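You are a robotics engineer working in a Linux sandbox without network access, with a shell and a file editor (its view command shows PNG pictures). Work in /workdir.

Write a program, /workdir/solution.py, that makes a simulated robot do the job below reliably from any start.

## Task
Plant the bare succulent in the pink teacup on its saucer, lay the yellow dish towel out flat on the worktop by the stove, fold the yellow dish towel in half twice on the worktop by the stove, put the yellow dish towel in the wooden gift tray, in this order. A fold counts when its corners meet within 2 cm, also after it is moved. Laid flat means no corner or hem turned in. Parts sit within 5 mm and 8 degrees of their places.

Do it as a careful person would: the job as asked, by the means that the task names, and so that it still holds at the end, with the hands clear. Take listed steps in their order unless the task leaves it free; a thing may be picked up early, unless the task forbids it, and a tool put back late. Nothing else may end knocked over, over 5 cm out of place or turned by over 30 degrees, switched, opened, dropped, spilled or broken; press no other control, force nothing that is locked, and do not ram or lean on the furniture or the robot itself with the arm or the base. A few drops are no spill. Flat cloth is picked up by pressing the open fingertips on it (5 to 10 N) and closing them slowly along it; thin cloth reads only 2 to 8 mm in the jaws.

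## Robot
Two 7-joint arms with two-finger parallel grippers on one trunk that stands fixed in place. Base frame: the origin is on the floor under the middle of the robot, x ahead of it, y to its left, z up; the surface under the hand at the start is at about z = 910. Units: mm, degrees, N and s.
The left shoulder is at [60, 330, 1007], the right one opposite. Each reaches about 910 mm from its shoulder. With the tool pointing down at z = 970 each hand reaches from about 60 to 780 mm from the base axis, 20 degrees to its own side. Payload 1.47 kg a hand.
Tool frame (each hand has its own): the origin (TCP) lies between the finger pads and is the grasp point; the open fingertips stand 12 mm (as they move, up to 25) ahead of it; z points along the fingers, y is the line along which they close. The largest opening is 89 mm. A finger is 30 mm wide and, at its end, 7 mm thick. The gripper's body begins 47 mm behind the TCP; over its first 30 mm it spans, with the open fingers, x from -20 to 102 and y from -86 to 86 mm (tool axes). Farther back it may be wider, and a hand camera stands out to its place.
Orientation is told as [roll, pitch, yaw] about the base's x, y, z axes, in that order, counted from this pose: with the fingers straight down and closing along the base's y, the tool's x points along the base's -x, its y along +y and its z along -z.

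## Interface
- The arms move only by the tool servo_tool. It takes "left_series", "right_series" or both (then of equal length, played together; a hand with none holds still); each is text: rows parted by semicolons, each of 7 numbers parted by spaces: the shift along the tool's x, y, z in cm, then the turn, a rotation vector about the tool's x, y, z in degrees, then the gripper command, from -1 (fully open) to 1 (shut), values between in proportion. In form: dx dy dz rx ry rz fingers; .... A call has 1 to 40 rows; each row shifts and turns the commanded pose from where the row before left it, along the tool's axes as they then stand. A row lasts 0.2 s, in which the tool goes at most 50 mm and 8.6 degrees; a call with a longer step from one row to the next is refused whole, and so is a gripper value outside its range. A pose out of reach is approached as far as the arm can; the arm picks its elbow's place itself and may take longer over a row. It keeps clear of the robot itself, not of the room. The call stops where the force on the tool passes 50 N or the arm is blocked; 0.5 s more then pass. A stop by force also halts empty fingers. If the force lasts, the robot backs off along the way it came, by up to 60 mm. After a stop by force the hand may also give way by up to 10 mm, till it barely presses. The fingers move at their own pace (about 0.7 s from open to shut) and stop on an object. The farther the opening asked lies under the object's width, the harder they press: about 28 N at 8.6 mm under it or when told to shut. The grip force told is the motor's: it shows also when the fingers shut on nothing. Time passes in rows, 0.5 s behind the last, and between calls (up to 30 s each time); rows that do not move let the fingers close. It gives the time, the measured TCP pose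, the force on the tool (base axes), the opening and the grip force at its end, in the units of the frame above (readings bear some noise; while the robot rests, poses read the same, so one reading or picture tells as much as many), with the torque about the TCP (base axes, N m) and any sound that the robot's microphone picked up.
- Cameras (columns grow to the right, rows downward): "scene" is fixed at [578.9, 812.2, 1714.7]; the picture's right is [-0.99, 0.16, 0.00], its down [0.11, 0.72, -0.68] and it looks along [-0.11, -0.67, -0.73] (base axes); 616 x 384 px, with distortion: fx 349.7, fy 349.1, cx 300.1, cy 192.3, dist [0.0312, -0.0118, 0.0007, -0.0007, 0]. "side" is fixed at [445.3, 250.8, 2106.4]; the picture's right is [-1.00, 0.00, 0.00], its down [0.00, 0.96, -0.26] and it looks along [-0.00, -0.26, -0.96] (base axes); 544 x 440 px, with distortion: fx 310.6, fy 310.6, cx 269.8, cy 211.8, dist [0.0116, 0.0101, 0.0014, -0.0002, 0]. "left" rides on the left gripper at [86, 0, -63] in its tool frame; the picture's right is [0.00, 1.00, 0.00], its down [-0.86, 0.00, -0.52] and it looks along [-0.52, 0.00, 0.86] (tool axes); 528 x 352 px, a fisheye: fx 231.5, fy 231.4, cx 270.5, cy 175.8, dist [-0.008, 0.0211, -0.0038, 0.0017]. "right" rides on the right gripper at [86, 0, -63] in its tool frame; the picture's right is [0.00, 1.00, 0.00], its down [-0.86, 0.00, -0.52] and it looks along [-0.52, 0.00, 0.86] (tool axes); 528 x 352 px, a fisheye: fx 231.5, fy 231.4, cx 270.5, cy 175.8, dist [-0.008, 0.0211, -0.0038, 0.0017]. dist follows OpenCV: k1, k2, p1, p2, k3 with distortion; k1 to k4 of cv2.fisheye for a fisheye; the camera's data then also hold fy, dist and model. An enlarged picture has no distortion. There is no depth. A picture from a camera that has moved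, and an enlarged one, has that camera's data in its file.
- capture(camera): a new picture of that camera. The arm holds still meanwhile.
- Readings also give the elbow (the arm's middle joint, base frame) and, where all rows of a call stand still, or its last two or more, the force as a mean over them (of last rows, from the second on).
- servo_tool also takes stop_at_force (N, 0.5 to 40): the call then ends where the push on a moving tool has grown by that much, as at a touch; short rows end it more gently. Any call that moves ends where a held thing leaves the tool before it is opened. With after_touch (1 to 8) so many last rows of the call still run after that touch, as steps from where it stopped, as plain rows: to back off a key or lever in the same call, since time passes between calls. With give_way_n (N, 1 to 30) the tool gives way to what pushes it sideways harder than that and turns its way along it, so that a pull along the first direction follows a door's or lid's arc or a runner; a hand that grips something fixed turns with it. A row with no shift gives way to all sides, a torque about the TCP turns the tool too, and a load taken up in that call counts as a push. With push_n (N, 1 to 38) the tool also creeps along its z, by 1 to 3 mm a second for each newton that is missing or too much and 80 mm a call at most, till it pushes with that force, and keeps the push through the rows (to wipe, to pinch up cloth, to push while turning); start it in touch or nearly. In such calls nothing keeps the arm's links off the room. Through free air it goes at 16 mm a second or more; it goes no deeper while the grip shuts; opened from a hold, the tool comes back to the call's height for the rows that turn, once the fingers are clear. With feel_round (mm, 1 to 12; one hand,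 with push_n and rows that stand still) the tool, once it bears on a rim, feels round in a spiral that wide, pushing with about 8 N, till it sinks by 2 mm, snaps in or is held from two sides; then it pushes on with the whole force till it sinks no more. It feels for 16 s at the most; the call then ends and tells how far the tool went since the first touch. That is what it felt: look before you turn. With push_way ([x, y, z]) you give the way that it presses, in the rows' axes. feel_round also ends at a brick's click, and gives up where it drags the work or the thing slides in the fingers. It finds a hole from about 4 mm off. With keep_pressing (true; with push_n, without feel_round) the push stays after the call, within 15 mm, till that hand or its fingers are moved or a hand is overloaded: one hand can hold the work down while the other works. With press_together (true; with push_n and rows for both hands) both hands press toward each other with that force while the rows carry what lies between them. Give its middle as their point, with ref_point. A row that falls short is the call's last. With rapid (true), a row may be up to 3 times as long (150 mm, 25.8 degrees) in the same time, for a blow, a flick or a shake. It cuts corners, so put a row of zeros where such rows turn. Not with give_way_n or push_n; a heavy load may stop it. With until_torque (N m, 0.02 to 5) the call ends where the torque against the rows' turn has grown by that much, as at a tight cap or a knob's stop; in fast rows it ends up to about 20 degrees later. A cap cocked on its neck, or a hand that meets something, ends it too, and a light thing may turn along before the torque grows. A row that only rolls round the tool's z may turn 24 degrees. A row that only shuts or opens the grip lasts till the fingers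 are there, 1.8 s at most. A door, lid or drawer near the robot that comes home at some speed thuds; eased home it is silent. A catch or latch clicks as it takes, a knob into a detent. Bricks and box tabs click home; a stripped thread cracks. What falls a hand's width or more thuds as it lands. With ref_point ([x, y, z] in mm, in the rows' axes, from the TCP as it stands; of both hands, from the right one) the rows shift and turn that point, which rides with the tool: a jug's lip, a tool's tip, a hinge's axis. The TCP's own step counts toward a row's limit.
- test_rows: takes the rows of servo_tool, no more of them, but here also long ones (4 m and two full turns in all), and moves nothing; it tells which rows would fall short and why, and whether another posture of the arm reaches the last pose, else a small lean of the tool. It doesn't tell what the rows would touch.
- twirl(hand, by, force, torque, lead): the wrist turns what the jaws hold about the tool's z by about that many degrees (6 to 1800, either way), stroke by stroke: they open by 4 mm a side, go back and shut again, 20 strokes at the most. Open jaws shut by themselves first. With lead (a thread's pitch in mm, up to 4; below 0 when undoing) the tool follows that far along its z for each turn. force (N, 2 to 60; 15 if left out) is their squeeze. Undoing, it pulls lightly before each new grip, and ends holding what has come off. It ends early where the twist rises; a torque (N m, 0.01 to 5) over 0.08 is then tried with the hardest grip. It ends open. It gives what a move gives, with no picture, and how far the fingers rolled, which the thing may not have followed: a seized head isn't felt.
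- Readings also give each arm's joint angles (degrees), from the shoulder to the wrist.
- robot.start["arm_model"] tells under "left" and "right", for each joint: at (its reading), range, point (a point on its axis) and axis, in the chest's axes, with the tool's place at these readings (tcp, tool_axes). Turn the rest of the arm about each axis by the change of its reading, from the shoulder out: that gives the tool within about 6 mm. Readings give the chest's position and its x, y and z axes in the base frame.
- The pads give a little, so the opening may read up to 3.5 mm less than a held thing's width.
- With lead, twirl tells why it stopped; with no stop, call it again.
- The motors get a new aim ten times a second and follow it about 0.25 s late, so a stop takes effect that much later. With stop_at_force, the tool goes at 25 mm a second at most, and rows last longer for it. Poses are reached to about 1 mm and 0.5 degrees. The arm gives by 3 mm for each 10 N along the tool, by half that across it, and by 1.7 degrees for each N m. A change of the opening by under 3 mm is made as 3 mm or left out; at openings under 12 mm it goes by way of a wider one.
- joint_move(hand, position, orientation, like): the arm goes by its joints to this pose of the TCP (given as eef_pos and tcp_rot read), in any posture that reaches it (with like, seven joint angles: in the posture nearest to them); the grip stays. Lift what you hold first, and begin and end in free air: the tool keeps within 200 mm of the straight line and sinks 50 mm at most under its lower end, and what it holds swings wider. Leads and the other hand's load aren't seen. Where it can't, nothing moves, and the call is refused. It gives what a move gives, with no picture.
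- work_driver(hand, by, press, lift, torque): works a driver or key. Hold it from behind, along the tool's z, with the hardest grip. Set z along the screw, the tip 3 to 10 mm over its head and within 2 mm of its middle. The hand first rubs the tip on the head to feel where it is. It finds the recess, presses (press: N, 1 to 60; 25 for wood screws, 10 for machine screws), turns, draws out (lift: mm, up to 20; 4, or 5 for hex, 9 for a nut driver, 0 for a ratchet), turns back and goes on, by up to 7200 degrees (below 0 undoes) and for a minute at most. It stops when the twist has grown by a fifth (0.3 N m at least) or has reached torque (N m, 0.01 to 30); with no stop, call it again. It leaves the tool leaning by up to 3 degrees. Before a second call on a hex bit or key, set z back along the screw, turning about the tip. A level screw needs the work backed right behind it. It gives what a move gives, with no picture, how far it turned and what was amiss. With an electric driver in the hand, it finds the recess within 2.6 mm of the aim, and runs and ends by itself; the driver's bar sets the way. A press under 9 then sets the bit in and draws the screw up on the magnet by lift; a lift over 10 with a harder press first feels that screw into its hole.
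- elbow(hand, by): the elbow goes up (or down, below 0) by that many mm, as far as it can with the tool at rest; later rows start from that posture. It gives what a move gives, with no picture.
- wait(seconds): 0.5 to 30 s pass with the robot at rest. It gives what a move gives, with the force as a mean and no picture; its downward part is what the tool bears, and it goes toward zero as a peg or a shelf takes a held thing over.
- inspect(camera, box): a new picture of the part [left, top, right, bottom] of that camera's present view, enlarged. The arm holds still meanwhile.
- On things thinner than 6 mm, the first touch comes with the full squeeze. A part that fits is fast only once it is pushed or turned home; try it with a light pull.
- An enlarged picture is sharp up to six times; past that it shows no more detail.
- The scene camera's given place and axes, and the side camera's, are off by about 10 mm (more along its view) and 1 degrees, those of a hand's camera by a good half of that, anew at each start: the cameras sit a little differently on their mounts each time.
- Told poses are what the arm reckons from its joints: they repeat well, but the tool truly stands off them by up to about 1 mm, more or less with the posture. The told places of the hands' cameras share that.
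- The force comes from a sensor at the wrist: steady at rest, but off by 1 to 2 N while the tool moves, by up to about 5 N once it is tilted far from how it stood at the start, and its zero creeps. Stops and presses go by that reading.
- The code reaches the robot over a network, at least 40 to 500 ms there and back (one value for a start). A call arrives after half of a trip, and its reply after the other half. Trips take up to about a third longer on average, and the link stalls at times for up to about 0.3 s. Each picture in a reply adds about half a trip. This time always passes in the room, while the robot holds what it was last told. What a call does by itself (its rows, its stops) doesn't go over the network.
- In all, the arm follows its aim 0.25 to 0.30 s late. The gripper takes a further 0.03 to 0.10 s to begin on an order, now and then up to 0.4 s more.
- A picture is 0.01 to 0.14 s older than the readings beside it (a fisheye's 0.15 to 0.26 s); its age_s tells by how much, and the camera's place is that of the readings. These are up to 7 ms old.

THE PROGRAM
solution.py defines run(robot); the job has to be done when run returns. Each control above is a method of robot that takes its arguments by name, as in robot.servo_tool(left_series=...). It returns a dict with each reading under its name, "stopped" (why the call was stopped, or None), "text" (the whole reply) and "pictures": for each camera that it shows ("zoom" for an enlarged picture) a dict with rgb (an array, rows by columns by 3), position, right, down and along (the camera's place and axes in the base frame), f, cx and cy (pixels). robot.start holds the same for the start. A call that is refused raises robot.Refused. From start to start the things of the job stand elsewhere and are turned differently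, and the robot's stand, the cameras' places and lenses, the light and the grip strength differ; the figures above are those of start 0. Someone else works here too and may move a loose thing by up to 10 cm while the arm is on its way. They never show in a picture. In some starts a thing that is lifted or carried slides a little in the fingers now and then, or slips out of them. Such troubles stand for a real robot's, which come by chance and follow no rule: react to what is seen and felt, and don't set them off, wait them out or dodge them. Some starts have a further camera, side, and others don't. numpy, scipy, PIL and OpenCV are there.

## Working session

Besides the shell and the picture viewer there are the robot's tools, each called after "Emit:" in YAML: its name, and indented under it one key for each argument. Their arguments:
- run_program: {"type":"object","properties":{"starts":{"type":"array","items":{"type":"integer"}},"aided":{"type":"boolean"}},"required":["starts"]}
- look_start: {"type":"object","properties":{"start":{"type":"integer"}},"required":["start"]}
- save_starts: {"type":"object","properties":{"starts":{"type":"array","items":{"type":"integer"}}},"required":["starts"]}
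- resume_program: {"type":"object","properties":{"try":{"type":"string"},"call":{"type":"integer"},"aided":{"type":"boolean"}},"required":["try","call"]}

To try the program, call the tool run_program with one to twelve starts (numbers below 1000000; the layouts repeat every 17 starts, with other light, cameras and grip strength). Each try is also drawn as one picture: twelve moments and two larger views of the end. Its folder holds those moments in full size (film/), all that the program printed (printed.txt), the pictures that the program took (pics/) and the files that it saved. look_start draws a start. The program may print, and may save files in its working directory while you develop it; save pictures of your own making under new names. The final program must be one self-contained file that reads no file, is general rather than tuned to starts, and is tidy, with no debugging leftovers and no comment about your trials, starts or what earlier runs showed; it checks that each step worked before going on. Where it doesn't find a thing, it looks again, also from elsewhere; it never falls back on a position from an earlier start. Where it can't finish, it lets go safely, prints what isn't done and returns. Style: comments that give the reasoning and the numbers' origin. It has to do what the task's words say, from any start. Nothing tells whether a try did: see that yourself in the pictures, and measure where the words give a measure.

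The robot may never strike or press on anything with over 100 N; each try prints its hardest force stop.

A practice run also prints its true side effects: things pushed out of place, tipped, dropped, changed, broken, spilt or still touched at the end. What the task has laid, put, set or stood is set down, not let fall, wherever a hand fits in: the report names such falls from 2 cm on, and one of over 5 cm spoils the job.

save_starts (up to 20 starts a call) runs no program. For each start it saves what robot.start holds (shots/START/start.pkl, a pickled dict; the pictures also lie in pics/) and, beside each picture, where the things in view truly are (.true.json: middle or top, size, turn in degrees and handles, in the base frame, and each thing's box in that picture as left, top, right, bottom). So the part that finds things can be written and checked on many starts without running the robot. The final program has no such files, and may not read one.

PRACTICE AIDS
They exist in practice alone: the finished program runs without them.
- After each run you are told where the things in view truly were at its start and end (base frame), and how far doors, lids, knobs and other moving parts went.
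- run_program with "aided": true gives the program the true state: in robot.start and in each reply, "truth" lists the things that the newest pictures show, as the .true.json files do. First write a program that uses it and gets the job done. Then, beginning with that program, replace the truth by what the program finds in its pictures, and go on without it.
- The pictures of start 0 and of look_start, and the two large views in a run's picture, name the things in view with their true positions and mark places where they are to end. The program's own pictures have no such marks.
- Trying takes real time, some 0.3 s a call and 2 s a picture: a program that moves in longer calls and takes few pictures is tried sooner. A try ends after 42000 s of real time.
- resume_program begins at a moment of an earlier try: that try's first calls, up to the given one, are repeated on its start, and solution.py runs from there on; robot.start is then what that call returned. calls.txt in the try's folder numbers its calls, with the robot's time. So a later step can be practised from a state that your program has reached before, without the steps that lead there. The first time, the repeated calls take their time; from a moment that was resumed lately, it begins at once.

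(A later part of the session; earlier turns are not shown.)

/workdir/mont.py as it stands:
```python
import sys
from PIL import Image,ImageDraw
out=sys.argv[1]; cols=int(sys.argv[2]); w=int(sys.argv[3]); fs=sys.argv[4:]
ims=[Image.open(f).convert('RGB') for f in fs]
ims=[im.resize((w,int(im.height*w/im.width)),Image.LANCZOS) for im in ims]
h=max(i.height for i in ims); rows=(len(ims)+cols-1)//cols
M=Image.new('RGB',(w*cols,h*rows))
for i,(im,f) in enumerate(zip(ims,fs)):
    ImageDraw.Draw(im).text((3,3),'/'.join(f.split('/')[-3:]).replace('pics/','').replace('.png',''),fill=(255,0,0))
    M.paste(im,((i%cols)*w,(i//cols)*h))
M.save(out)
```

```bash
cd /workdir; cat src/g_fold.py src/i_tray.py src/j_main.py
```

```text
OVERHANG = 27.0  # of a hem past the worktop's front: more would droop out of the finger's way
INSET = 25.0     # from the towel's side to a finger's middle
PULL = 3.0       # past the lying corners, which draws the slack out of the upper half
LIFT = 45.0      # of a fold's path over the line along which limp cloth would hang plumb


def turned(xy, about, degrees):
    cos, sin = way(degrees)
    return about + np.array([[cos, -sin], [sin, cos]]) @ (np.asarray(xy[:2]) - about)


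def splay(hand, span):
    """The sideways lean that keeps the wrists 170 mm apart."""
    return np.array([0.0, -SIDE[hand] * max(0.0, 170 - span) / 8.5])


def on_pad(end, yaw, lean, width):
    """The leaning pose in which the lower finger's pad ends at this point."""
    pose = Pose(end, yaw, lean, width)
    _, across, along = pose.axes.T
    return pose.but(p=end - tips_ahead(width) * along + np.sign(across[2]) * width / 2 * across)


class Folder(Unfolder):
    """Smooths, folds and carries the opened towel. A pinch would leave a pleat and take one
    layer only, so from here on a hem is slid over the worktop's front and held by its faces."""

    def __init__(self, arms, eyes):
        super().__init__(arms, eyes)
        self.cloth = self.patch = None  # the newest overview, and the figure that fits it
        self.span = 0.0                 # between the hands on a hem
        self.smoothed = 0               # how often it has been laid anew since it was unfolded

    def measure(self, half=300):
        self.cloth = self.overview(half)
        self.patch = Patch(self.cloth)
        return self.patch

    def slide(self, poses, about, turn, goal):
        """Presses open fingertips on the towel and moves it as a whole: turned about a point,
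        which goes to the goal. The layers hold on to each other better than to the worktop."""
        arms = self.arms
        self.go(poses)
        for hand in poses:
            arms.touch(hand, 40)
        pressed = {hand: arms.aim[hand].shifted(-3 * UP) for hand in poses}  # about 10 N
        arms.move({hand: [pose.but(p=at(turned(pose.p, about, turn * s) + s * (goal - about), pose.p[2]),
                                   yaw=pose.yaw + turn * s) for s in np.linspace(0, 1, 4)]
                   for hand, pose in pressed.items()}, speed=80, turn_rate=25)
        arms.move({hand: arms.aim[hand].shifted(50 * UP) for hand in poses})

    def turn(self, by):
        """Turns the folded towel about its middle under one hand."""
        self.xy = np.array([410.0, 0.0])
        self.slide({"left": Pose(at(self.patch.centre, TABLE + 42), 180 - by / 2)}, self.patch.centre, by, self.xy)
        self.measure(230)

    def overhang(self):
        """Slides the towel till its near short edge sticks out over the worktop's front."""
        ends = self.patch.short_edge()
        middle, width = np.mean(ends, axis=0), dist(*ends)
        turn, span = wrap(90 - heading(ends[0] - ends[1])), max(width - 90, 110)
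        self.slide({hand: Pose(at(turned(middle + (90, SIDE[hand] * span / 2), middle, -turn), TABLE + 42),
                               INWARD[hand] - turn, splay(hand, span)) for hand in HANDS},
                   middle, turn, np.array([FRONT - OVERHANG, 0.0]))
        self.span = width - 2 * INSET

    def near_corner(self, hand, guess):
        """Where the near corner of the lying layer is on this hand's side, seen from where the
        hand stands. It is told from its two edges, clear of the fingers."""
        view = self.eyes.close_up(hand, at(guess, TABLE), 90)
        cloth = Cloth(self.eyes, view, Sheet.around(guess, 100, 1.0))
        inward = np.array([1.0, -SIDE[hand]])
        ring = cloth.ring * inward
        if not cloth.found:
            raise Again("a corner is not where it should be")
        corner = ring[np.argmin(ring.sum(1))]
        for axis, marks in ((0, (4, 8, 12, 16, 20)), (1, (28, 32, 36, 40, 44))):
            strips = [ring[np.abs(ring[:, 1 - axis] - corner[1 - axis] - mark) < 3, axis] for mark in marks]
            corner[axis] = np.median([strip.min() for strip in strips if len(strip)] or corner[axis])
        return corner * inward

    def near_corners(self, x):
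        half = self.span / 2 + INSET
        corners = np.array([self.near_corner(hand, np.array([x, SIDE[hand] * half])) for hand in HANDS])
        if abs(dist(*corners) - 2 * half) > 35 or np.abs(corners[:, 0] - x).max() > 60:
            raise Again("a corner is not where it should be")
        return corners

    def hem(self, xy, z, lean=35.0, skew=0.0, width=0.0):
        """Both hands on a hem whose middle is at xy, z above the worktop. The fingers lean along
        the heading skew, square to the hem."""
        poses = {}
        for hand in HANDS:
            end = at(xy + SIDE[hand] * self.span / 2 * way(skew + 90), TABLE + z)
            tilt = turned((lean, 0) + splay(hand, self.span), np.zeros(2), skew)
            tilt = raised(hand, on_pad(end, INWARD[hand] + skew, tilt, width).shifted(10 * UP)).lean
            poses[hand] = on_pad(end, INWARD[hand] + skew, tilt, width)
        return poses

    def take_hem(self):
        """Takes the overhanging hem at both corners; gives how deep each lies in the jaws."""
        arms = self.arms
        self.through(self.hem((FRONT - 10, 0), 120, width=OPEN))
        corners = self.near_corners(FRONT - OVERHANG)
        # A drooping hem is a tenth longer than it looks, and the pads end 6 mm from the front.
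        depth = (FRONT - corners[:, 0]) * 1.1 - 6
        if depth.min() < 8:
            raise Again("the hem does not stick out far enough")
        y, self.span = corners[:, 1].mean(), dist(*corners) - 2 * INSET
        # The lower fingers go down outside the hem, in under it, and up with it.
        self.through(*[self.hem((FRONT + dx, y), z, width=OPEN) for dx, z in ((-37, 20), (-37, -35), (-8, -35))])
        self.through(self.hem((FRONT - 7, y), 7, width=OPEN), speed=60)
        self.through(*[self.hem((FRONT - 7, y), 7, width=w) for w in (70, 52, 36, 22, 10, 0, 0)])
        self.held = dict.fromkeys(HANDS, 0.0)
        self.through(self.hem((200, y), 70))
        # The corners slide inward on the rising fingers, so the hem is drawn straight again.
        before = dist(arms.place("left"), arms.place("right"))
        self.span += 36
        self.through(self.hem((200, y), 70), speed=9, stop_at_force=2.0)
        self.span += dist(arms.place("left"), arms.place("right")) - before - 36 - 5
        return depth

    def comb(self, length, depth):
        """Hangs the towel beyond the worktop's front, so that its end is drawn up over that edge
        and lands flat instead of tucking under."""
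        self.through(self.hem((200, 0), length + 15, 20), self.hem((150, 0), length + 15, 20),
                     self.hem((150, 0), length - depth, 20), speed=170)

    def let_go(self, *steps):
        """Opens and draws the lower fingers out from under the hem, by hem()'s arguments."""
        self.held = {}
        self.through(*[self.hem(*step) for step in steps], speed=70)

    def lay_again(self):
        """Turns the towel end for end; the corners that were pinched hang free and fall flat."""
        self.overhang()
        self.take_hem()
        self.comb(LONG - 20, 200)
        self.through(self.hem((330, 0), 200, 20), self.hem((560, 0), 70, 0), self.hem((665, 0), 10, -8), speed=140)
        self.let_go(*[((665 + dx, 0), z, -8, 0, width) for dx, z, width in
                      ((0, 10, 25), (0, 8, 50), (0, 8, 50), (40, 8, 50), (40, 80, 50))])
        self.xy = np.array([450.0, 0.0])

    def lay_hem(self, xy, z, lean, skew, back):
        self.let_go(*[(xy - by * way(skew), z + up, lean, skew, width) for by, up, width in
                      ((0, 0, 12), (0, 0, 24), (0, 0, 24), (back, 3, 24), (back + 5, 70, 24))])

    def is_open(self):
        """Whether a short edge faces the robot, fit to be taken by its corners."""
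        ends = self.patch.short_edge()
        return (self.cloth.area > 0.62 * LONG * SHORT and 200 < dist(*ends) < SHORT + 30
                and cdist(ends, self.cloth.ring).min(1).max() < 32
                and abs(wrap(90 - heading(ends[0] - ends[1]))) < 40)

    def press_corners(self):
        """A corner that has been pinched may stay standing up, and the jaws would then fold it
        in. It is tipped over outward and pressed down; True if there was one."""
        arms, ends, pressed = self.arms, self.patch.short_edge(), False
        inward = heading(ends[0] - ends[1]) - 90
        # Only from right above does a standing corner show as missing from the outline.
        arms.travel({hand: vantage(hand, at(end, TABLE), INWARD[hand], 250) for hand, end in zip(HANDS, ends)})
        for hand, end in zip(HANDS, ends):
            cloth = Cloth(self.eyes, self.eyes.close_up(hand, at(end, TABLE), 80), Sheet.around(end, 90, 1.0))
            if cloth.found and end[0] > FRONT + 5 and 15 < cdist([end], cloth.ring).min() < 36:
                u = way(inward - SIDE[hand] * 45)
                yaw = wrist_yaw(hand, end, heading(u) - SIDE[hand] * 90)
                sweep = [Pose(at(end + along * u, TABLE + tips_ahead(0) + z), yaw, width=0)
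                         for along, z in ((75, 40), (75, 12), (25, 13), (18, 7))]
                self.go({hand: sweep[0]})
                arms.move({hand: sweep[1:]}, speed=45)
                arms.touch(hand, 15)
                arms.travel({hand: parked(hand)})
                pressed = True
        return pressed

    def is_flat(self):
        """Whether the outline is the towel's full rectangle. The least corner or hem that the
        cloth turns in takes 20 mm off it; the outline is good to about 5."""
        self.measure()
        if self.is_open() and self.press_corners():
            self.measure()
        sides = np.sort(self.patch.sides) - 5
        return self.patch.flaw < 12 and np.abs(sides - (SHORT, SHORT, LONG, LONG)).max() < 12

    def flatten(self):
        """Lays an open towel anew, up to twice from each end; else unfolds it."""
        if self.is_open() and self.smoothed < 4:
            self.smoothed += 1
            self.lay_again()
        else:
            self.smoothed = 0
            self.unfold(self.cloth)

    def lay_flat(self):
        persist(self.flatten, self.put_down, self.is_flat, tries=14)

    def fold(self, length):
        """Hangs the towel by its near hem, trails the lower half out away from the robot, turns
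        back and lays the held corners on the two that lie."""
        self.overhang()
        depth = self.take_hem()
        free, rise, x = length - depth.mean(), length / 2 - depth.mean(), 285.0
        self.comb(free, 60)
        self.through(self.hem((150 + 0.5 * free, 0), 0.55 * free, 20), self.hem((x + 0.8 * free, 0), 0.3 * free, 20),
                     self.hem((x + length / 2 + 15, 0), rise - 15, 5), speed=140)
        ends = self.near_corners(x) + np.outer(depth + 3, (1, 0))  # the outline is 3 mm too wide
        end, skew = ends.mean(0), heading(ends[0] - ends[1]) - 90
        u = way(skew)
        # The cloth bows out on its way down, and a crease stays where it first forms. On a lower
        # path it would form past the middle, and the upper half would drag the lower one along.
        self.through(self.hem(end + (rise - LIFT / 2) * u, rise + LIFT / 2, 5, skew),
                     self.hem(end + 30 * u, 30 + LIFT, 35, skew), self.hem(end - PULL * u, 15, 45, skew), speed=100)
        self.lay_hem(end - PULL * u, 15, 45, skew, 45)
        self.xy = end + (length / 4 - 25) * u
        self.measure(230)

    def put_in(self, tray):
        """Hangs the twice folded towel by the edge that has its corners, and lays it in the tray
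        from the far wall toward the near one."""
        self.overhang()
        self.arms.travel({"right": parked("right")})
        tray.slide_to(*LOADING)
        free = LONG / 2 - self.take_hem().mean() + 5
        u = way(tray.heading)
        over = lambda along, z, lean: self.hem(tray.xy + along * u, z, lean, tray.heading)
        self.through(self.hem((300, 0), free + 70), over(135, free + 70, 35), speed=150)
        self.through(over(130, free + 20, 35), over(60, free - 30, 35), over(-50, 60, 28), over(-85, 25, 22), speed=100)
        self.lay_hem(tray.xy - 85 * u, 25, 22, tray.heading, 18)
        self.arms.travel({"right": parked("right")})


LOADING = np.array([470.0, 225.0]), 0.0  # the tray's place and heading at which both hands reach in
ASIDE = np.array([600.0, 330.0]), 0.0    # where it leaves the towel's strip free


class Tray(Thing):
    """The gift tray. The left hand slides it by the middle of its right wall."""

    def __init__(self, arms, eyes, views):
        super().__init__("gift tray", wood, 40, (160, 125))
        self.arms, self.eyes = arms, eyes
        find(eyes, self, views)
        self.look()
        self.home = self.xy, self.heading

    def look(self):
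        for _ in range(3):
            guess = self.xy
            self.arms.travel({"left": vantage("left", at(guess, TABLE + 40), INWARD["left"], 430)})
            if not self.spot(self.eyes, [self.eyes.snap("left")], Sheet.around(guess, 330, 2.0)):
                find(self.eyes, self)
            if dist(self.xy, guess) < 40:
                break

    def on_rim(self, xy, degrees, height, width):
        """The fingertips at this height on both sides of the right wall, which is 7 mm thick."""
        return Pose(at(xy + 121 * way(degrees - 90), TABLE + height + tips_ahead(width)), 180 + degrees, width=width)

    def slide_to(self, xy, degrees):
        arms = self.arms

        def there():
            self.look()
            return dist(self.xy, xy) < 12 and abs(self.heading - degrees) < 5

        def slide():
            here = lambda height, width: self.on_rim(self.xy, self.heading, height, width)
            if not (arms.travel({"left": here(52, 36)}) and arms.move({"left": here(22, 36)}, stop_at_force=4)):
                raise Again("the fingers did not get over the tray's wall")
            arms.move({"left": [here(22, width) for width in (18, 0, 0)]})
            if not 4 < arms.opening("left") < 14:
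                raise Again("the tray's wall is not in the jaws")
            arms.move({"left": self.on_rim(xy, degrees, 22, 0)}, speed=100)
            self.xy = arms.place("left")[:2] + 121 * way(arms.aim["left"].yaw - 90)
            let_go()

        def let_go():
            pose = arms.aim["left"].but(width=26)
            arms.move({"left": [pose] * 3 + [pose.shifted(70 * UP)]}, speed=120)

        persist(slide, let_go, there, tries=4)

    def make_room(self):
        """The towel needs the worktop up to y = 190, and the left hand, which lays down the end
        of its diagonal, up to y = 350 in front of x = 420."""
        self.look()
        needed = np.array([(x, y) for x in range(200, 801, 20) for y in range(190, 351 if x < 421 else 191, 20)])
        if self.outside(needed - self.xy, self.heading).min() < 0:
            self.slide_to(*ASIDE)


def pack_towel(towel, tray, done):
    """The towel's three steps. After a mishap they begin again from wherever it then lies."""
    del done[1:]
    tray.make_room()
    towel.lay_flat()
    done.append("lay the towel out flat")
    towel.fold(LONG)
    towel.turn(90)
    towel.fold(SHORT)
    done.append("fold the towel twice")
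    towel.turn(-90)
    towel.put_in(tray)
    tray.slide_to(*tray.home)
    towel.xy = tray.xy
    towel.measure(200)
    done.append("put the towel in the tray")


def run(robot):
    arms = Arms(robot)
    eyes = Eyes(arms)
    towel, done = Folder(arms, eyes), []
    try:
        views = eyes.survey()
        arms.travel({"left": parked("left")})
        planter = Planter(arms, eyes, views)
        planter.run()
        done.append("plant the succulent")
        arms.travel({"right": parked("right")})
        tray = Tray(arms, eyes, views)
        towel.others = [planter.saucer, tray]
        persist(lambda: pack_towel(towel, tray, done), towel.put_down, tries=4)
    except (Again, Failed) as trouble:
        print("Stopped:", trouble)
    towel.put_down()
```

```bash
cd /workdir; cat src/h_plant.py src/z_hooks.py src/e32.py src/cal6.py
```

```text
WELL = 5.0       # the height of the saucer's well, on which the cup stands
BEDDED = 17.0    # the height of the succulent's foot when it sits in the cup on the saucer
CLEAR_Y = -290   # from here on to the right the saucer is out of the towel's way


class Planter:
    """The right hand's work: the cup on its saucer, and the succulent in the cup.

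    A grip is a pair of angles: the yaw counted from the way the arm points, which keeps the
    wrist alike from place to place, and the lean toward that yaw.
    """

    hand = "right"

    def __init__(self, arms, eyes, views):
        self.arms, self.eyes = arms, eyes
        self.saucer = Thing("saucer", pink, 18, 56.5)
        self.cup = Thing("teacup", pink, 52, 27)
        self.plant = Thing("succulent", leaf, 52, 21)
        others = clutter(eyes, views)
        for thing in (self.saucer, self.cup, self.plant):
            find(eyes, thing, views)
            others &= thing.outside(WORKTOP.xy - thing.xy, 0) > 22
        self.room = gap_to(others, WORKTOP.step)
        self.goal, self.cup_grip = self.saucer.xy, (180, 0)

    def pose(self, xy, height, grip, width):
        """Leaning fingers stand back a little, so that their pads still meet the thing's middle."""
        yaw = heading(xy - SHOULDER[self.hand]) + grip[0]
        return Pose(at(xy - grip[1] / 6 * way(yaw), TABLE + height), yaw, grip[1] * way(yaw), width)

    def clearance(self, xy, moved):
        """The free radius round these places; the thing that is to be moved does not count."""
        free = WORKTOP.read(self.room, xy)
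        for thing, radius in ((self.cup, 45), (self.plant, 26)):  # with handle and leaf tips
            if thing is not moved and thing.foot == TABLE:
                free = np.minimum(free, np.linalg.norm(xy - thing.xy, axis=-1) - radius)
        return free

    def choose_grip(self, thing, goal, height, width, awkward=lambda yaw: 0.0):
        """The grip that keeps the hand clearest of the wall and of other things, both at the
        thing and at its goal, and within reach over both."""
        finger, link = width / 2 + 10, width / 2 + 42
        hull = np.array([(x, side * y, z) for x, y, z in (
            (-15, finger, 20), (15, finger, 20), (-20, link, -47), (20, link, -47), (60, 30, -47),
            (102, 25, -47), (-40, 40, -150), (40, 40, -150)) for side in (1, -1)])

        def cost(grip):
            poses = [self.pose(xy, height, grip, width) for xy in (thing.xy, goal)]
            points = np.array([pose.p + hull @ pose.axes.T for pose in poses])
            # Behind the fingers the hand has to pass over the cup, which is 52 mm high.
            hard = (np.maximum(points[..., 0] - (WALL - 15), 0).max()
                    + np.maximum(TABLE + 58 - points[:, 4:, 2], 0).max()
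                    + max(max(stretch(self.hand, pose.shifted(80 * UP)) for pose in poses) - 635, 0))
            soft = np.maximum(25 - self.clearance(points[..., :2], thing), 0).sum() + awkward(poses[0].yaw)
            return 100 * hard + soft + 0.7 * abs(grip[1]) + 0.05 * abs(grip[0] - 180)

        return min(((turn, lean) for turn in range(9, 352, 9) for lean in range(-45, 26, 5)), key=cost)

    def glance(self, thing):
        """Checks from right over the thing that nobody has moved it while the hand came; True if
        it has been, and its place is then noted anew. So slanting a view is good to 12 mm only."""
        before = thing.xy
        view = self.eyes.snap(self.hand, lowest=0.5)  # the thing shows between the fingers
        if not thing.spot(self.eyes, [view], Sheet.around(before, 170, 1.0)):
            raise Again(f"the {thing.name} is not where it was")
        if dist(thing.xy, before) < 16:
            thing.xy = before
        return thing.xy is not before

    def holding(self):
        """The jaws are never asked to shut on these things, so they push only on one of them."""
        return self.arms.now[self.hand + "_grip_force"] > 5 and self.arms.aim[self.hand].width > 0

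    def move(self, *poses, **options):
        held = self.holding()
        arrived = self.arms.move({self.hand: list(poses)}, **options)
        if held and not self.holding():
            raise Again("what the hand carried slipped out")
        if not arrived:
            raise Again(self.arms.now["stopped"] or "a pose was out of reach")

    def let_go(self):
        """Sets down what the hand holds, and withdraws."""
        if self.holding():
            self.arms.touch(self.hand, self.arms.place(self.hand)[2] - TABLE - 30, 2.0)
        self.withdraw()

    def withdraw(self):
        """Opens just clear of what stands between the fingers, and rises."""
        arms, hand = self.arms, self.hand
        pose = arms.aim[hand].but(width=max(arms.opening(hand) + 16 * self.holding(), arms.aim[hand].width))
        arms.move({hand: [pose] * 3 + [raised(hand, pose.but(p=at(pose.p, CRUISE)))]}, speed=120)

    def look_at(self, thing, height=240):
        """Finds the thing anew from straight above; gives the close view of it."""
        for _ in range(3):
            guess, target = thing.xy, at(thing.xy, TABLE + 40)
            self.arms.travel({self.hand: vantage(self.hand, target, 180, height)})
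            view = self.eyes.close_up(self.hand, target, 110)
            if not thing.spot(self.eyes, [view], Sheet.around(guess, 130, 1.0)):
                self.arms.travel({self.hand: vantage(self.hand, target, 180, 400)})
                find(self.eyes, thing, [self.eyes.snap(self.hand)])
            elif dist(thing.xy, guess) < 25:
                return view
        raise Again(f"the {thing.name} could not be seen clearly")

    def saucer_clear(self):
        """Chooses the saucer's place out of the towel's way, to the right and if it can toward
        the wall, and tells whether it stands there."""
        saucer = self.saucer
        self.look_at(saucer)
        places = np.vstack([saucer.xy, Sheet((380, -450), (680, -150), 10).xy.reshape(-1, 2)])
        far = np.linalg.norm(places - saucer.xy, axis=1)
        paths = saucer.xy + np.linspace(0, 1, 30)[:, None, None] * (places - saucer.xy)
        room = self.clearance(paths, saucer).min(0)
        cost = 3 * np.maximum(places[:, 1] - CLEAR_Y, 0) + 0.5 * np.maximum(560 - places[:, 0], 0) + 0.2 * far
        # A slide has to be worth it, and to pass the other things by more than the saucer's radius.
        self.goal = places[np.argmin(cost + 35 * (far > 0) + 1e4 * (room < min(70, room[0] - 2)))]
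        return dist(self.goal, saucer.xy) == 0

    def slide_saucer(self):
        """Slides the empty saucer by a fingertip in its well."""
        arms, hand, saucer = self.arms, self.hand, self.saucer
        grip = self.choose_grip(saucer, self.goal, 30, 0)
        arms.travel({hand: self.pose(saucer.xy, 110, grip, 0)})
        if self.glance(saucer):
            raise Again("the saucer has been moved")
        self.move(self.pose(saucer.xy, 45, grip, 0))
        arms.touch(hand, 25)
        arms.move({hand: self.pose(self.goal, arms.aim[hand].p[2] - TABLE, grip, 0)}, speed=80, push_n=4)
        arms.move({hand: arms.aim[hand].shifted(80 * UP)})
        saucer.xy = self.goal

    def handle(self, view):
        """The heading of the cup's handle: the pink that lies outside the cup's body."""
        sheet = Sheet.around(self.cup.xy, 50, 1.0)
        layer = self.cup.layer(self.eyes, [view], sheet, TABLE + 36)
        headings = np.arange(0, 360, 5.0)
        spokes = self.cup.xy + np.arange(36, 44)[:, None, None] * way(headings).T
        return headings[ndimage.gaussian_filter1d(sheet.read(layer, spokes).mean(0), 2, mode="wrap").argmax()]

    def reach(self, thing, grip, height, width):
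        """Brings the open jaws down round the thing, with a stop at the first touch."""
        pose = lambda xy, over: self.pose(xy, thing.foot - TABLE + height + over, grip, width)
        self.arms.travel({self.hand: pose(thing.xy, 65)})
        if thing.foot == TABLE and self.glance(thing):
            raise Again(f"the {thing.name} has been moved")
        self.move(pose(thing.xy, 50))
        self.move(pose(thing.xy, 0), stop_at_force=2.5)

    def bring(self, thing, grip, clear, seat, play):
        """Carries the held thing over the saucer, its foot at the height clear, and lowers it.
        If it lands more than play above its seat it is on an edge, and is tried a little aside."""
        arms, hand, saucer = self.arms, self.hand, self.saucer
        held = arms.aim[hand]
        above = held.p[2] - thing.foot
        level = lambda xy, foot: self.pose(xy, above + foot, grip, held.width)
        self.move(level(thing.xy, 78), level(saucer.xy, 78), speed=130)
        if self.glance(saucer):
            self.move(level(saucer.xy, 78), speed=130)
            saucer.spot(self.eyes, [self.eyes.snap(hand, lowest=0.5)], Sheet.around(saucer.xy, 100, 1.0))
        xy = saucer.xy
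        landings = []
        for offset in [np.zeros(2)] + [(2 + play) * way(degrees) for degrees in (0, 180, 60, 240, 120, 300)] + [None]:
            last, xy = xy, min(landings, key=lambda landing: landing[0])[1] if offset is None else saucer.xy + offset
            self.move(level(last, clear), level(xy, clear), speed=100)
            arms.touch(hand, clear, 2.0, 20)
            foot = arms.place(hand)[2] - TABLE - above
            landings.append((round(foot / play), xy))
            if foot < seat + play:
                break
        self.withdraw()

    def cup_seated(self):
        """Whether the cup's dark mouth, 24 mm in radius, shows over the saucer's middle."""
        view, cup = self.look_at(self.saucer), self.cup
        sheet = Sheet.around(self.saucer.xy, 60, 0.5)
        light = self.eyes.tones(view, sheet, TABLE + WELL + cup.height)[0]
        contrast, xy, _ = Thing("mouth", None, cup.height, 24).fit(np.median(light) - light, sheet, [0])
        cup.foot = TABLE
        if contrast > 0.12 and dist(xy, self.saucer.xy) < 25:
            cup.xy, cup.foot = xy, TABLE + WELL
        return dist(cup.xy, self.saucer.xy) < 3 and cup.foot > TABLE

    def put_cup(self):
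        arms, hand, cup = self.arms, self.hand, self.cup
        if cup.foot == TABLE:
            handle = self.handle(self.look_at(cup))
            # The fingers pass the handle if they close at least 55 degrees from it.
            self.cup_grip = self.choose_grip(cup, self.saucer.xy, 38, 80,
                                             lambda yaw: 10 * max(abs(wrap(2 * (yaw - handle))) - 70, 0))
        self.reach(cup, self.cup_grip, 38, 80)
        arms.move({hand: arms.aim[hand].but(width=45)}, least_rows=4)
        if not (self.holding() and arms.opening(hand) < 58):
            raise Again("the teacup is not in the jaws")
        self.bring(cup, self.cup_grip, 22, WELL, 1.5)

    def planted(self):
        """Whether the rosette shows over the saucer's middle."""
        view, plant = self.look_at(self.saucer), self.plant
        last, plant.foot = plant.xy, TABLE + BEDDED
        if not (plant.spot(self.eyes, [view], Sheet.around(self.saucer.xy, 60, 1.0))
                and dist(plant.xy, self.saucer.xy) < 20):
            plant.xy, plant.foot = last, TABLE
        return dist(plant.xy, self.saucer.xy) < 3.7 and plant.foot > TABLE

    def put_plant(self):
        arms, hand, plant = self.arms, self.hand, self.plant
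        if plant.foot == TABLE:
            self.look_at(plant)
        grip = self.choose_grip(plant, self.saucer.xy, 70, 66)
        self.reach(plant, grip, 70, 66)
        # Closing in the smallest steps, the jaws stop at the lightest grip that they can give.
        for width in range(52, 36, -3):
            arms.move({hand: arms.aim[hand].but(width=width)}, least_rows=2)
            if self.holding():
                return self.bring(plant, grip, 66, BEDDED, 5.0)
        raise Again("the succulent is not in the jaws")

    def run(self):
        persist(self.slide_saucer, self.let_go, self.saucer_clear)
        persist(self.put_cup, self.let_go, self.cup_seated)
        persist(self.put_plant, self.let_go, self.planted)

# ---- development hooks
import time, pickle, sys, traceback, os
from PIL import Image
np.set_printoptions(precision=1, suppress=True, linewidth=200)
class Cap(BaseException): pass
CAP=[700]; TRUTH={}; NCALL=[0]; G={}; KEEP=[]; LOGF=open('log.txt','w'); T0=time.time(); BRIEF=[]
def log(*a):
    print(f"#{NCALL[0]} t{G['a'].now['clock']:.0f}",*a,file=LOGF,flush=True)
def brief(s): BRIEF.append(s); log('>>',s)
_call=Arms.call
def _dcall(self,name,**k):
    if self.now['clock']>CAP[0]: raise Cap()
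    r=_call(self,name,**k); NCALL[0]+=1
    if name=='joint_move': log('JM',k['hand'],G.get('j',{}).get(k['hand']),'>',r[k['hand']+'_joint angles'],'off',np.array(r[k['hand']+'_eef_pos'])-k['position'])
    if 'left_joint angles' in r: G['j']={h:r[h+'_joint angles'] for h in HANDS}
    for th in r.get('truth',[]) or []: TRUTH[th['name']]=th
    st=r.get('stopped')
    if st and ('stop_at_force' not in k or 'left the tool' in st): log('STOP',sys._getframe(2).f_code.co_name,st[:150])
    snd=[l for l in r['text'].split('\n') if 'sound' in l.lower() or 'thud' in l.lower()]
    if snd: log('SOUND',snd[0][:100])
    return r
Arms.call=_dcall
_ainit=Arms.__init__
def _dinit(self,robot):
    _ainit(self,robot); G['a']=self
    for th in robot.start.get('truth',[]) or []: TRUTH[th['name']]=th
Arms.__init__=_dinit
_move=Arms.move
def _dmove(self,goals,*r,**k):
    ok=_move(self,goals,*r,**k)
    if not ok and not self.now['stopped']:
        g={h:(v[-1] if isinstance(v,list) else v) for h,v in goals.items()}
        log('SHORT',[f.name for f in traceback.extract_stack()[-6:-1]],{h:(v.p,round(v.yaw),v.lean,'at',self.place(h),round(self.aim[h].yaw),self.now[h+'_joint angles']) for h,v in g.items()}); BRIEF.append('short!')
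    return ok
Arms.move=_dmove
_einit=Eyes.__init__
def _deinit(self,arms): _einit(self,arms); G['e']=self
Eyes.__init__=_deinit
def corners():
    t=TRUTH.get('yellow dish towel'); return None if t is None else np.array(t['own_corners'])
def towel_truth():
    C=corners()
    if C is None: return ''
    t=TRUTH['yellow dish towel']
    return 'T '+' '.join(','.join(str(int(v)) for v in c-[0,0,910]) for c in C)+f" open {t['lies_open']} top {int(t['top_z']-910)} d "+' '.join(str(int(dist(C[i],C[j]))) for i,j in((0,1),(1,2),(2,3),(3,0),(0,2),(1,3)))
_cinit=Cloth.__init__
def _dcloth(self,eyes,view,sheet,level=TABLE+2):
    _cinit(self,eyes,view,sheet,level)
    f=sys._getframe(1)
    while f.f_code.co_name in('look','overview','measure','<genexpr>','<listcomp>','near_corners','w'): f=f.f_back
    tag=f.f_code.co_name.replace('take_','')+('U' if sheet.upright else '')
    rgb,_=view.lay_out(sheet,level); im=np.ascontiguousarray(rgb.copy()); im[~self.seen]//=3
    px=lambda p: tuple(int(round(v)) for v in ((np.array(p[:2])-sheet.low)/sheet.step)[::-1])
    for p in self.ring[::3]: cv2.circle(im,px(p),0,(255,0,0),-1)
    for t in self.tips():
        for h in t.hems: cv2.line(im,px(t.xy),px(t.xy+25*way(h)),(0,0,255),1)
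    if corners() is not None:
        for i,p in enumerate(corners()):
            if sheet.upright: p=[p[0],p[2]]
            cv2.circle(im,px(p),4,(0,255,255),1); cv2.putText(im,str(i),px(np.array(p[:2])+[0,8]),0,.5,(0,255,255))
    Image.fromarray(np.rot90(im) if sheet.upright else im).save(f'c{NCALL[0]:04d}_{tag}.jpg',quality=88)
    KEEP.append((f'{NCALL[0]}{tag}',view.hand,view.picture,sheet.low,sheet.shape,sheet.step,dict(TRUTH),sheet.upright,level))
Cloth.__init__=_dcloth
def hook(cls,name,after):
    f=getattr(cls,name)
    def w(self,*r,**k):
        v=f(self,*r,**k); s=after(self,v,*r)
        if s: log(name,s)
        return v
    setattr(cls,name,w)
NAMES={'saucer':'small pink saucer','teacup':'pink teacup','succulent':'bare succulent','gift tray':'tray'}
def true_xy(name):
    t=TRUTH.get(NAMES.get(name))
    if t is None: return None
    c=np.array((t.get('centre') or t.get('top'))[:2])
    return c-9*way(t['yaw']) if name=='teacup' else c
hook(Thing,'spot',lambda s,v,*r:f"{s.name} {s.score:.2f} {s.xy} "+(f"err {s.xy-true_xy(s.name)}" if v and true_xy(s.name) is not None else str(v)))
hook(Planter,'choose_grip',lambda s,v,th,goal,*r:f"{th.name} {v} to {goal}")
hook(Arms,'touch',lambda s,v,h,*r:f"{s.place(h)} {v} {s.force(h)}" if sys._getframe(2).f_code.co_name in('bring','let_go') else '')
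_bring=Planter.bring
def bring(self,th,*r):
    log('grip',self.arms.opening('right'),self.arms.now['right_grip_force'],self.arms.aim['right'].width); return _bring(self,th,*r)
Planter.bring=bring
hook(Planter,'cup_seated',lambda s,v:f"{v} {s.cup.xy-s.saucer.xy} {s.cup.foot}")
def _planted(s,v):
    if v: brief('planted'+(' %.1f %.1f tilt %d %d'%(dist(true_xy('teacup'),true_xy('saucer')),dist(true_xy('teacup'),true_xy('succulent')),TRUTH['pink teacup']['tilt'],TRUTH['bare succulent']['tilt']) if TRUTH else ''))
    return f"{v} {s.plant.xy-s.saucer.xy}"
hook(Planter,'planted',_planted)
hook(Unfolder,'pinch',lambda s,v,h,p:f"{h} {p.xy} y{s.arms.aim[h].yaw:.0f} w{p.width:.0f}>{s.arms.opening(h)} {v}")
hook(Unfolder,'take_tip',lambda s,v,*r:f"angle {v.angle:.0f}" if v else 'none')
hook(Unfolder,'trail',lambda s,v,*r:f"{v[0]} length {v[1]:.0f} "+towel_truth())
hook(Unfolder,'tauten',lambda s,v,*r:brief(f"s{v:.0f}"))
hook(Cloth,'weave',lambda s,v,xy,r:f"{np.array(xy)} {v:.0f}")
hook(Folder,'measure',lambda s,v,*r:f"{v.sides} flaw {v.flaw:.1f} area {s.cloth.area/LONG/SHORT:.2f} "+towel_truth())
hook(Folder,'is_flat',lambda s,v:brief(f"{'FLAT' if v else 'no'}:{s.patch.flaw:.0f}"+(f"/{TRUTH['yellow dish towel']['lies_open']}" if TRUTH else '')) if s.cloth.area>.6*LONG*SHORT else '')
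hook(Folder,'near_corners',lambda s,v,*r:f"{v.ravel()} "+towel_truth())
def _hem(s,v):
    if TRUTH: s.arms.call('capture',camera='left')
    return f"depth {v} span {s.span:.0f} w {[s.arms.opening(h) for h in HANDS]} F {[s.arms.force(h) for h in HANDS]} "+towel_truth()
hook(Folder,'take_hem',_hem)
def gaps():
    C=corners()
    if C is None: return ''
    return '/'.join(str(int(dist(C[i],C[j]))) for i,j in((1,2),(3,0),(0,1),(2,3),(0,2),(1,3)) if dist(C[i],C[j])<120)
hook(Folder,'fold',lambda s,v,L:brief(f"fold[{gaps()}]"))
hook(Folder,'press_corners',lambda s,v:brief('PRESS') if v else '')
hook(Folder,'put_in',lambda s,v,*r:brief('in'))
hook(Folder,'turn',lambda s,v,L:gaps())
_ginit=Again.__init__
def _dagain(self,*r):
    _ginit(self,*r); brief('AGAIN('+sys._getframe(2).f_code.co_name+':'+str(r[0])[:45]+')')
Again.__init__=_dagain
def wrapped(main):
    def run(robot):
        try: main(robot)
        except Cap: BRIEF.append('CAP')
        except Exception: traceback.print_exc(file=sys.stdout)
        if 'e' in G: pickle.dump((KEEP,G['e'].mount,G['e'].cast),open('views.pkl','wb'))
        print(' '.join(BRIEF),f"end[{gaps()}] t{G['a'].now['clock']:.0f} rt{time.time()-T0:.0f}")
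    return run
run=wrapped(run)
def resumed(robot,cal):
    a=Arms(robot); e=Eyes(a); e.mount,e.cast=cal; return a,e,Folder(a,e)
CAP[0]=1000
def main(robot):
    a,eyes,tw=resumed(robot,CAL)
    tray=Tray(a,eyes,()) if False else Tray.__new__(Tray)
    Thing.__init__(tray,"gift tray", wood, 40, (160, 125)); tray.arms,tray.eyes=a,eyes; tray.xy=np.array([600.,330]); tray.home=np.array([552.,305]),-27.
    a.call('capture',camera='scene'); m=corners()[:,:2].mean(0)
    tw.slide({h:Pose(at(m+(-100,SIDE[h]*110),TABLE+42),INWARD[h]) for h in HANDS},m,0,m+(40,0)); tw.xy=m+(40,0)
    pack_towel(tw,tray,['x'])
run=wrapped(main)
CAL=({'left': [-0.276, 1.862, -5.622, 0.063, 0.31, 0.321], 'right': [7.445, -1.186, 10.567, 0.106, -0.374, 0.243]},{'left': [0.159, 0.0, -0.148], 'right': [0.166, 0.0, -0.12]})
CAL=tuple({h:np.array(v) for h,v in d.items()} for d in CAL)
```

```bash
cd /workdir; ls runs | tail -8; ls runs/050*; cat runs/050*/log.txt 2>/dev/null | cut -c1-260 | tail -50; cat ed.py; cat show.sh
```

```text
046_start9
047_start1
047_start13
047_start2
047_start6
048_start6
049_start6
050_start6
c0012_is_flat.jpg
c0018_press_corners.jpg
c0020_press_corners.jpg
c0028_is_flat.jpg
c0036_near_corner.jpg
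c0038_near_corner.jpg
c0048_near_corner.jpg
c0050_near_corner.jpg
c0056_fold.jpg
c0064_turn.jpg
c0072_near_corner.jpg
c0074_near_corner.jpg
c0084_near_corner.jpg
c0086_near_corner.jpg
c0095_fold.jpg
c0104_turn.jpg
c0123_near_corner.jpg
c0125_near_corner.jpg
c0148_pack_towel.jpg
calls.txt
film
film.png
log.txt
pics
printed.txt
solution.py
views.pkl
#8 t401 spot gift tray 0.61 [598. 330.] err [-1.  0.]
#12 t408 measure [450.1 320.5 449.2 320.9] flaw 12.7 area 1.02 T 682,-125,1 658,187,1 213,159,1 249,-136,28 open 0.99 top 28 d 312 445 298 433 548 521
#13 t411 SHORT ['w', 'is_flat', 'w', 'press_corners', 'travel'] {'left': (array([ 210.4,   95.5, 1076.8]), 270, array([-0. , 15.1]), 'at', array([ 209.3,   96.2, 1089.8]), 270, [61.6, -27.3, 1.5, 121.2, -6.3, 99.5, 152.7]), 'right': (array([ 232.8,  -91.2, 107
#14 t412 SHORT ['w', 'is_flat', 'w', 'press_corners', 'travel'] {'left': (array([ 210.4,   95.5, 1090. ]), 270, array([-0. , 15.1]), 'at', array([ 211.3,   95.3, 1090.4]), 270, [45.4, -27.8, 13.3, 120.8, -2.0, 99.2, 146.5]), 'right': (array([ 232.8,  -91.2, 10
#15 t414 JM left [45.4, -27.8, 13.3, 120.8, -2.0, 99.2, 146.5] > [27.2, -31.1, 26.2, 120.8, 3.4, 99.2, 138.9] off [ 0.8 -0.2  0.4]
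#16 t415 SHORT ['w', 'is_flat', 'w', 'press_corners', 'travel'] {'left': (array([ 210.4,   95.5, 1076.8]), 270, array([-0. , 15.1]), 'at', array([ 209.9,   95.7, 1090.1]), 270, [27.3, -31.2, 26.1, 120.9, 3.4, 99.3, 139.0]), 'right': (array([ 232.8,  -91.2, 107
#24 t426 >> PRESS
#28 t429 measure [450.  319.9 449.5 320.5] flaw 5.6 area 1.02 T 682,-125,1 658,187,1 213,159,1 241,-149,20 open 0.99 top 20 d 312 445 309 442 548 535
#28 t429 >> FLAT:6/0.99
#38 t442 near_corners [ 172.   158.1  177.  -156.1] T 632,-155,1 628,158,1 176,155,-8 181,-152,21 open 1.0 top 21 d 313 452 308 451 551 544
#44 t454 take_hem depth [22.6 17.1] span 268 w [2.0, 2.0] F [array([-0.2, -1.7, -0.2]), array([ 0. ,  1.6, -0.2])] T 615,-156,1 612,158,1 187,157,89 189,-155,86 open 0.95 top 89 d 314 434 312 434 537 533
#50 t464 near_corners [ 265.1  170.1  254.9 -143.3] T 256,-142,1 268,172,1 523,153,213 523,-151,208 open 0.62 top 213 d 314 332 304 337 450 460
#56 t478 measure [230.6 322.2 229.  320.6] flaw 4.7 area 0.52 T 256,-142,1 267,172,1 263,170,2 256,-140,15 open 0.52 top 15 d 314 4 310 14 312 312
#56 t478 >> fold[4/14]
#64 t495 measure [319.2 233.8 321.4 229. ] flaw 5.2 area 0.52 T 555,-125,1 244,-99,1 246,-102,2 552,-124,15 open 0.51 top 15 d 312 3 307 14 309 309
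#64 t495 turn 3/14
#74 t509 near_corners [ 171.   111.5  172.  -114.5] T 489,-112,1 175,-112,-6 177,-115,-3 486,-111,15 open 0.52 top 15 d 314 4 309 14 312 311
#80 t518 take_hem depth [23.7 22.5] span 174 w [2.8, 2.8] F [array([ 0. , -2.1, -0.4]), array([ 0.5,  1.3, -0.3])] T 472,-111,1 188,-111,86 188,-114,88 468,-111,15 open 0.47 top 88 d 296 3 289 14 297 288
#86 t526 near_corners [ 266.3  119.1  266.9 -110.8] T 271,-102,2 455,-105,139 456,-108,140 282,-109,1 open 0.33 top 141 d 229 3 222 13 230 221
#92 t542 JM left [17.3, -1.4, 44.6, 60.3, -11.1, 119.0, 146.4] > [17.3, -1.6, 44.5, 60.6, -11.0, 119.0, 146.3] off [-0.3  0.2 -0.4]
#95 t543 measure [166.4 236.6 165.6 235.3] flaw 5.5 area 0.28 T 271,-102,2 270,-105,4 272,-109,5 282,-110,1 open 0.26 top 18 d 3 4 10 13 7 13
#95 t543 >> fold[4/13/3/10/7/13]
#104 t563 measure [233.  163.3 236.7 167.4] flaw 5.0 area 0.28 T 303,79,2 300,79,4 295,77,5 295,68,1 open 0.27 top 18 d 3 5 9 13 8 12
#104 t563 turn 5/13/3/9/8/12
#113 t583 spot gift tray 0.63 [598. 330.] err [-1.  0.]
#120 t600 spot gift tray 0.57 [471.9 231.4] err [-2.1  5.4]
#125 t604 near_corners [171.   82.7 171.  -74.7] T 183,82,3 180,83,4 174,79,6 178,71,-8 open 0.26 top 20 d 3 7 16 16 9 17
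#131 t613 take_hem depth [23.7 23.7] span 104 w [4.5, 5.2] F [array([ 0.1, -0.9, -0.2]), array([ 0.2,  0.3, -0.3])] T 194,82,76 192,81,81 188,77,88 190,70,81 open 0.22 top 89 d 5 9 10 13 14 11
#135 t631 >> in
#137 t634 spot gift tray 0.59 [471.9 229.4] err [-2.1  3.4]
#144 t653 spot gift tray 0.68 [553.7 303.6] err [-0.3 -1.4]
#148 t656 measure [233.8 164.6 236.4 172.7] flaw 7.4 area 0.28 T 490,430,8 486,430,9 479,426,12 482,424,8 open 0.27 top 26 d 4 8 5 10 12 7
def sub(f,*pairs):
    s=open(f).read()
    for a,b in pairs:
        assert s.count(a)==1,(f,a,s.count(a))
        s=s.replace(a,b)
    open(f,'w').write(s)
# montage of the newest run: n zooms, n scenes, n cloth pictures
r=$(ls -d runs/* | tail -1); echo $r; date
python3 mont.py v/m.png ${4:-3} ${5:-440} $(ls $r/pics/*zoom.png 2>/dev/null | tail -$1) $(ls $r/pics/*scene.png 2>/dev/null | tail -$2) $(ls $r/c*.png 2>/dev/null | tail -$3)
```

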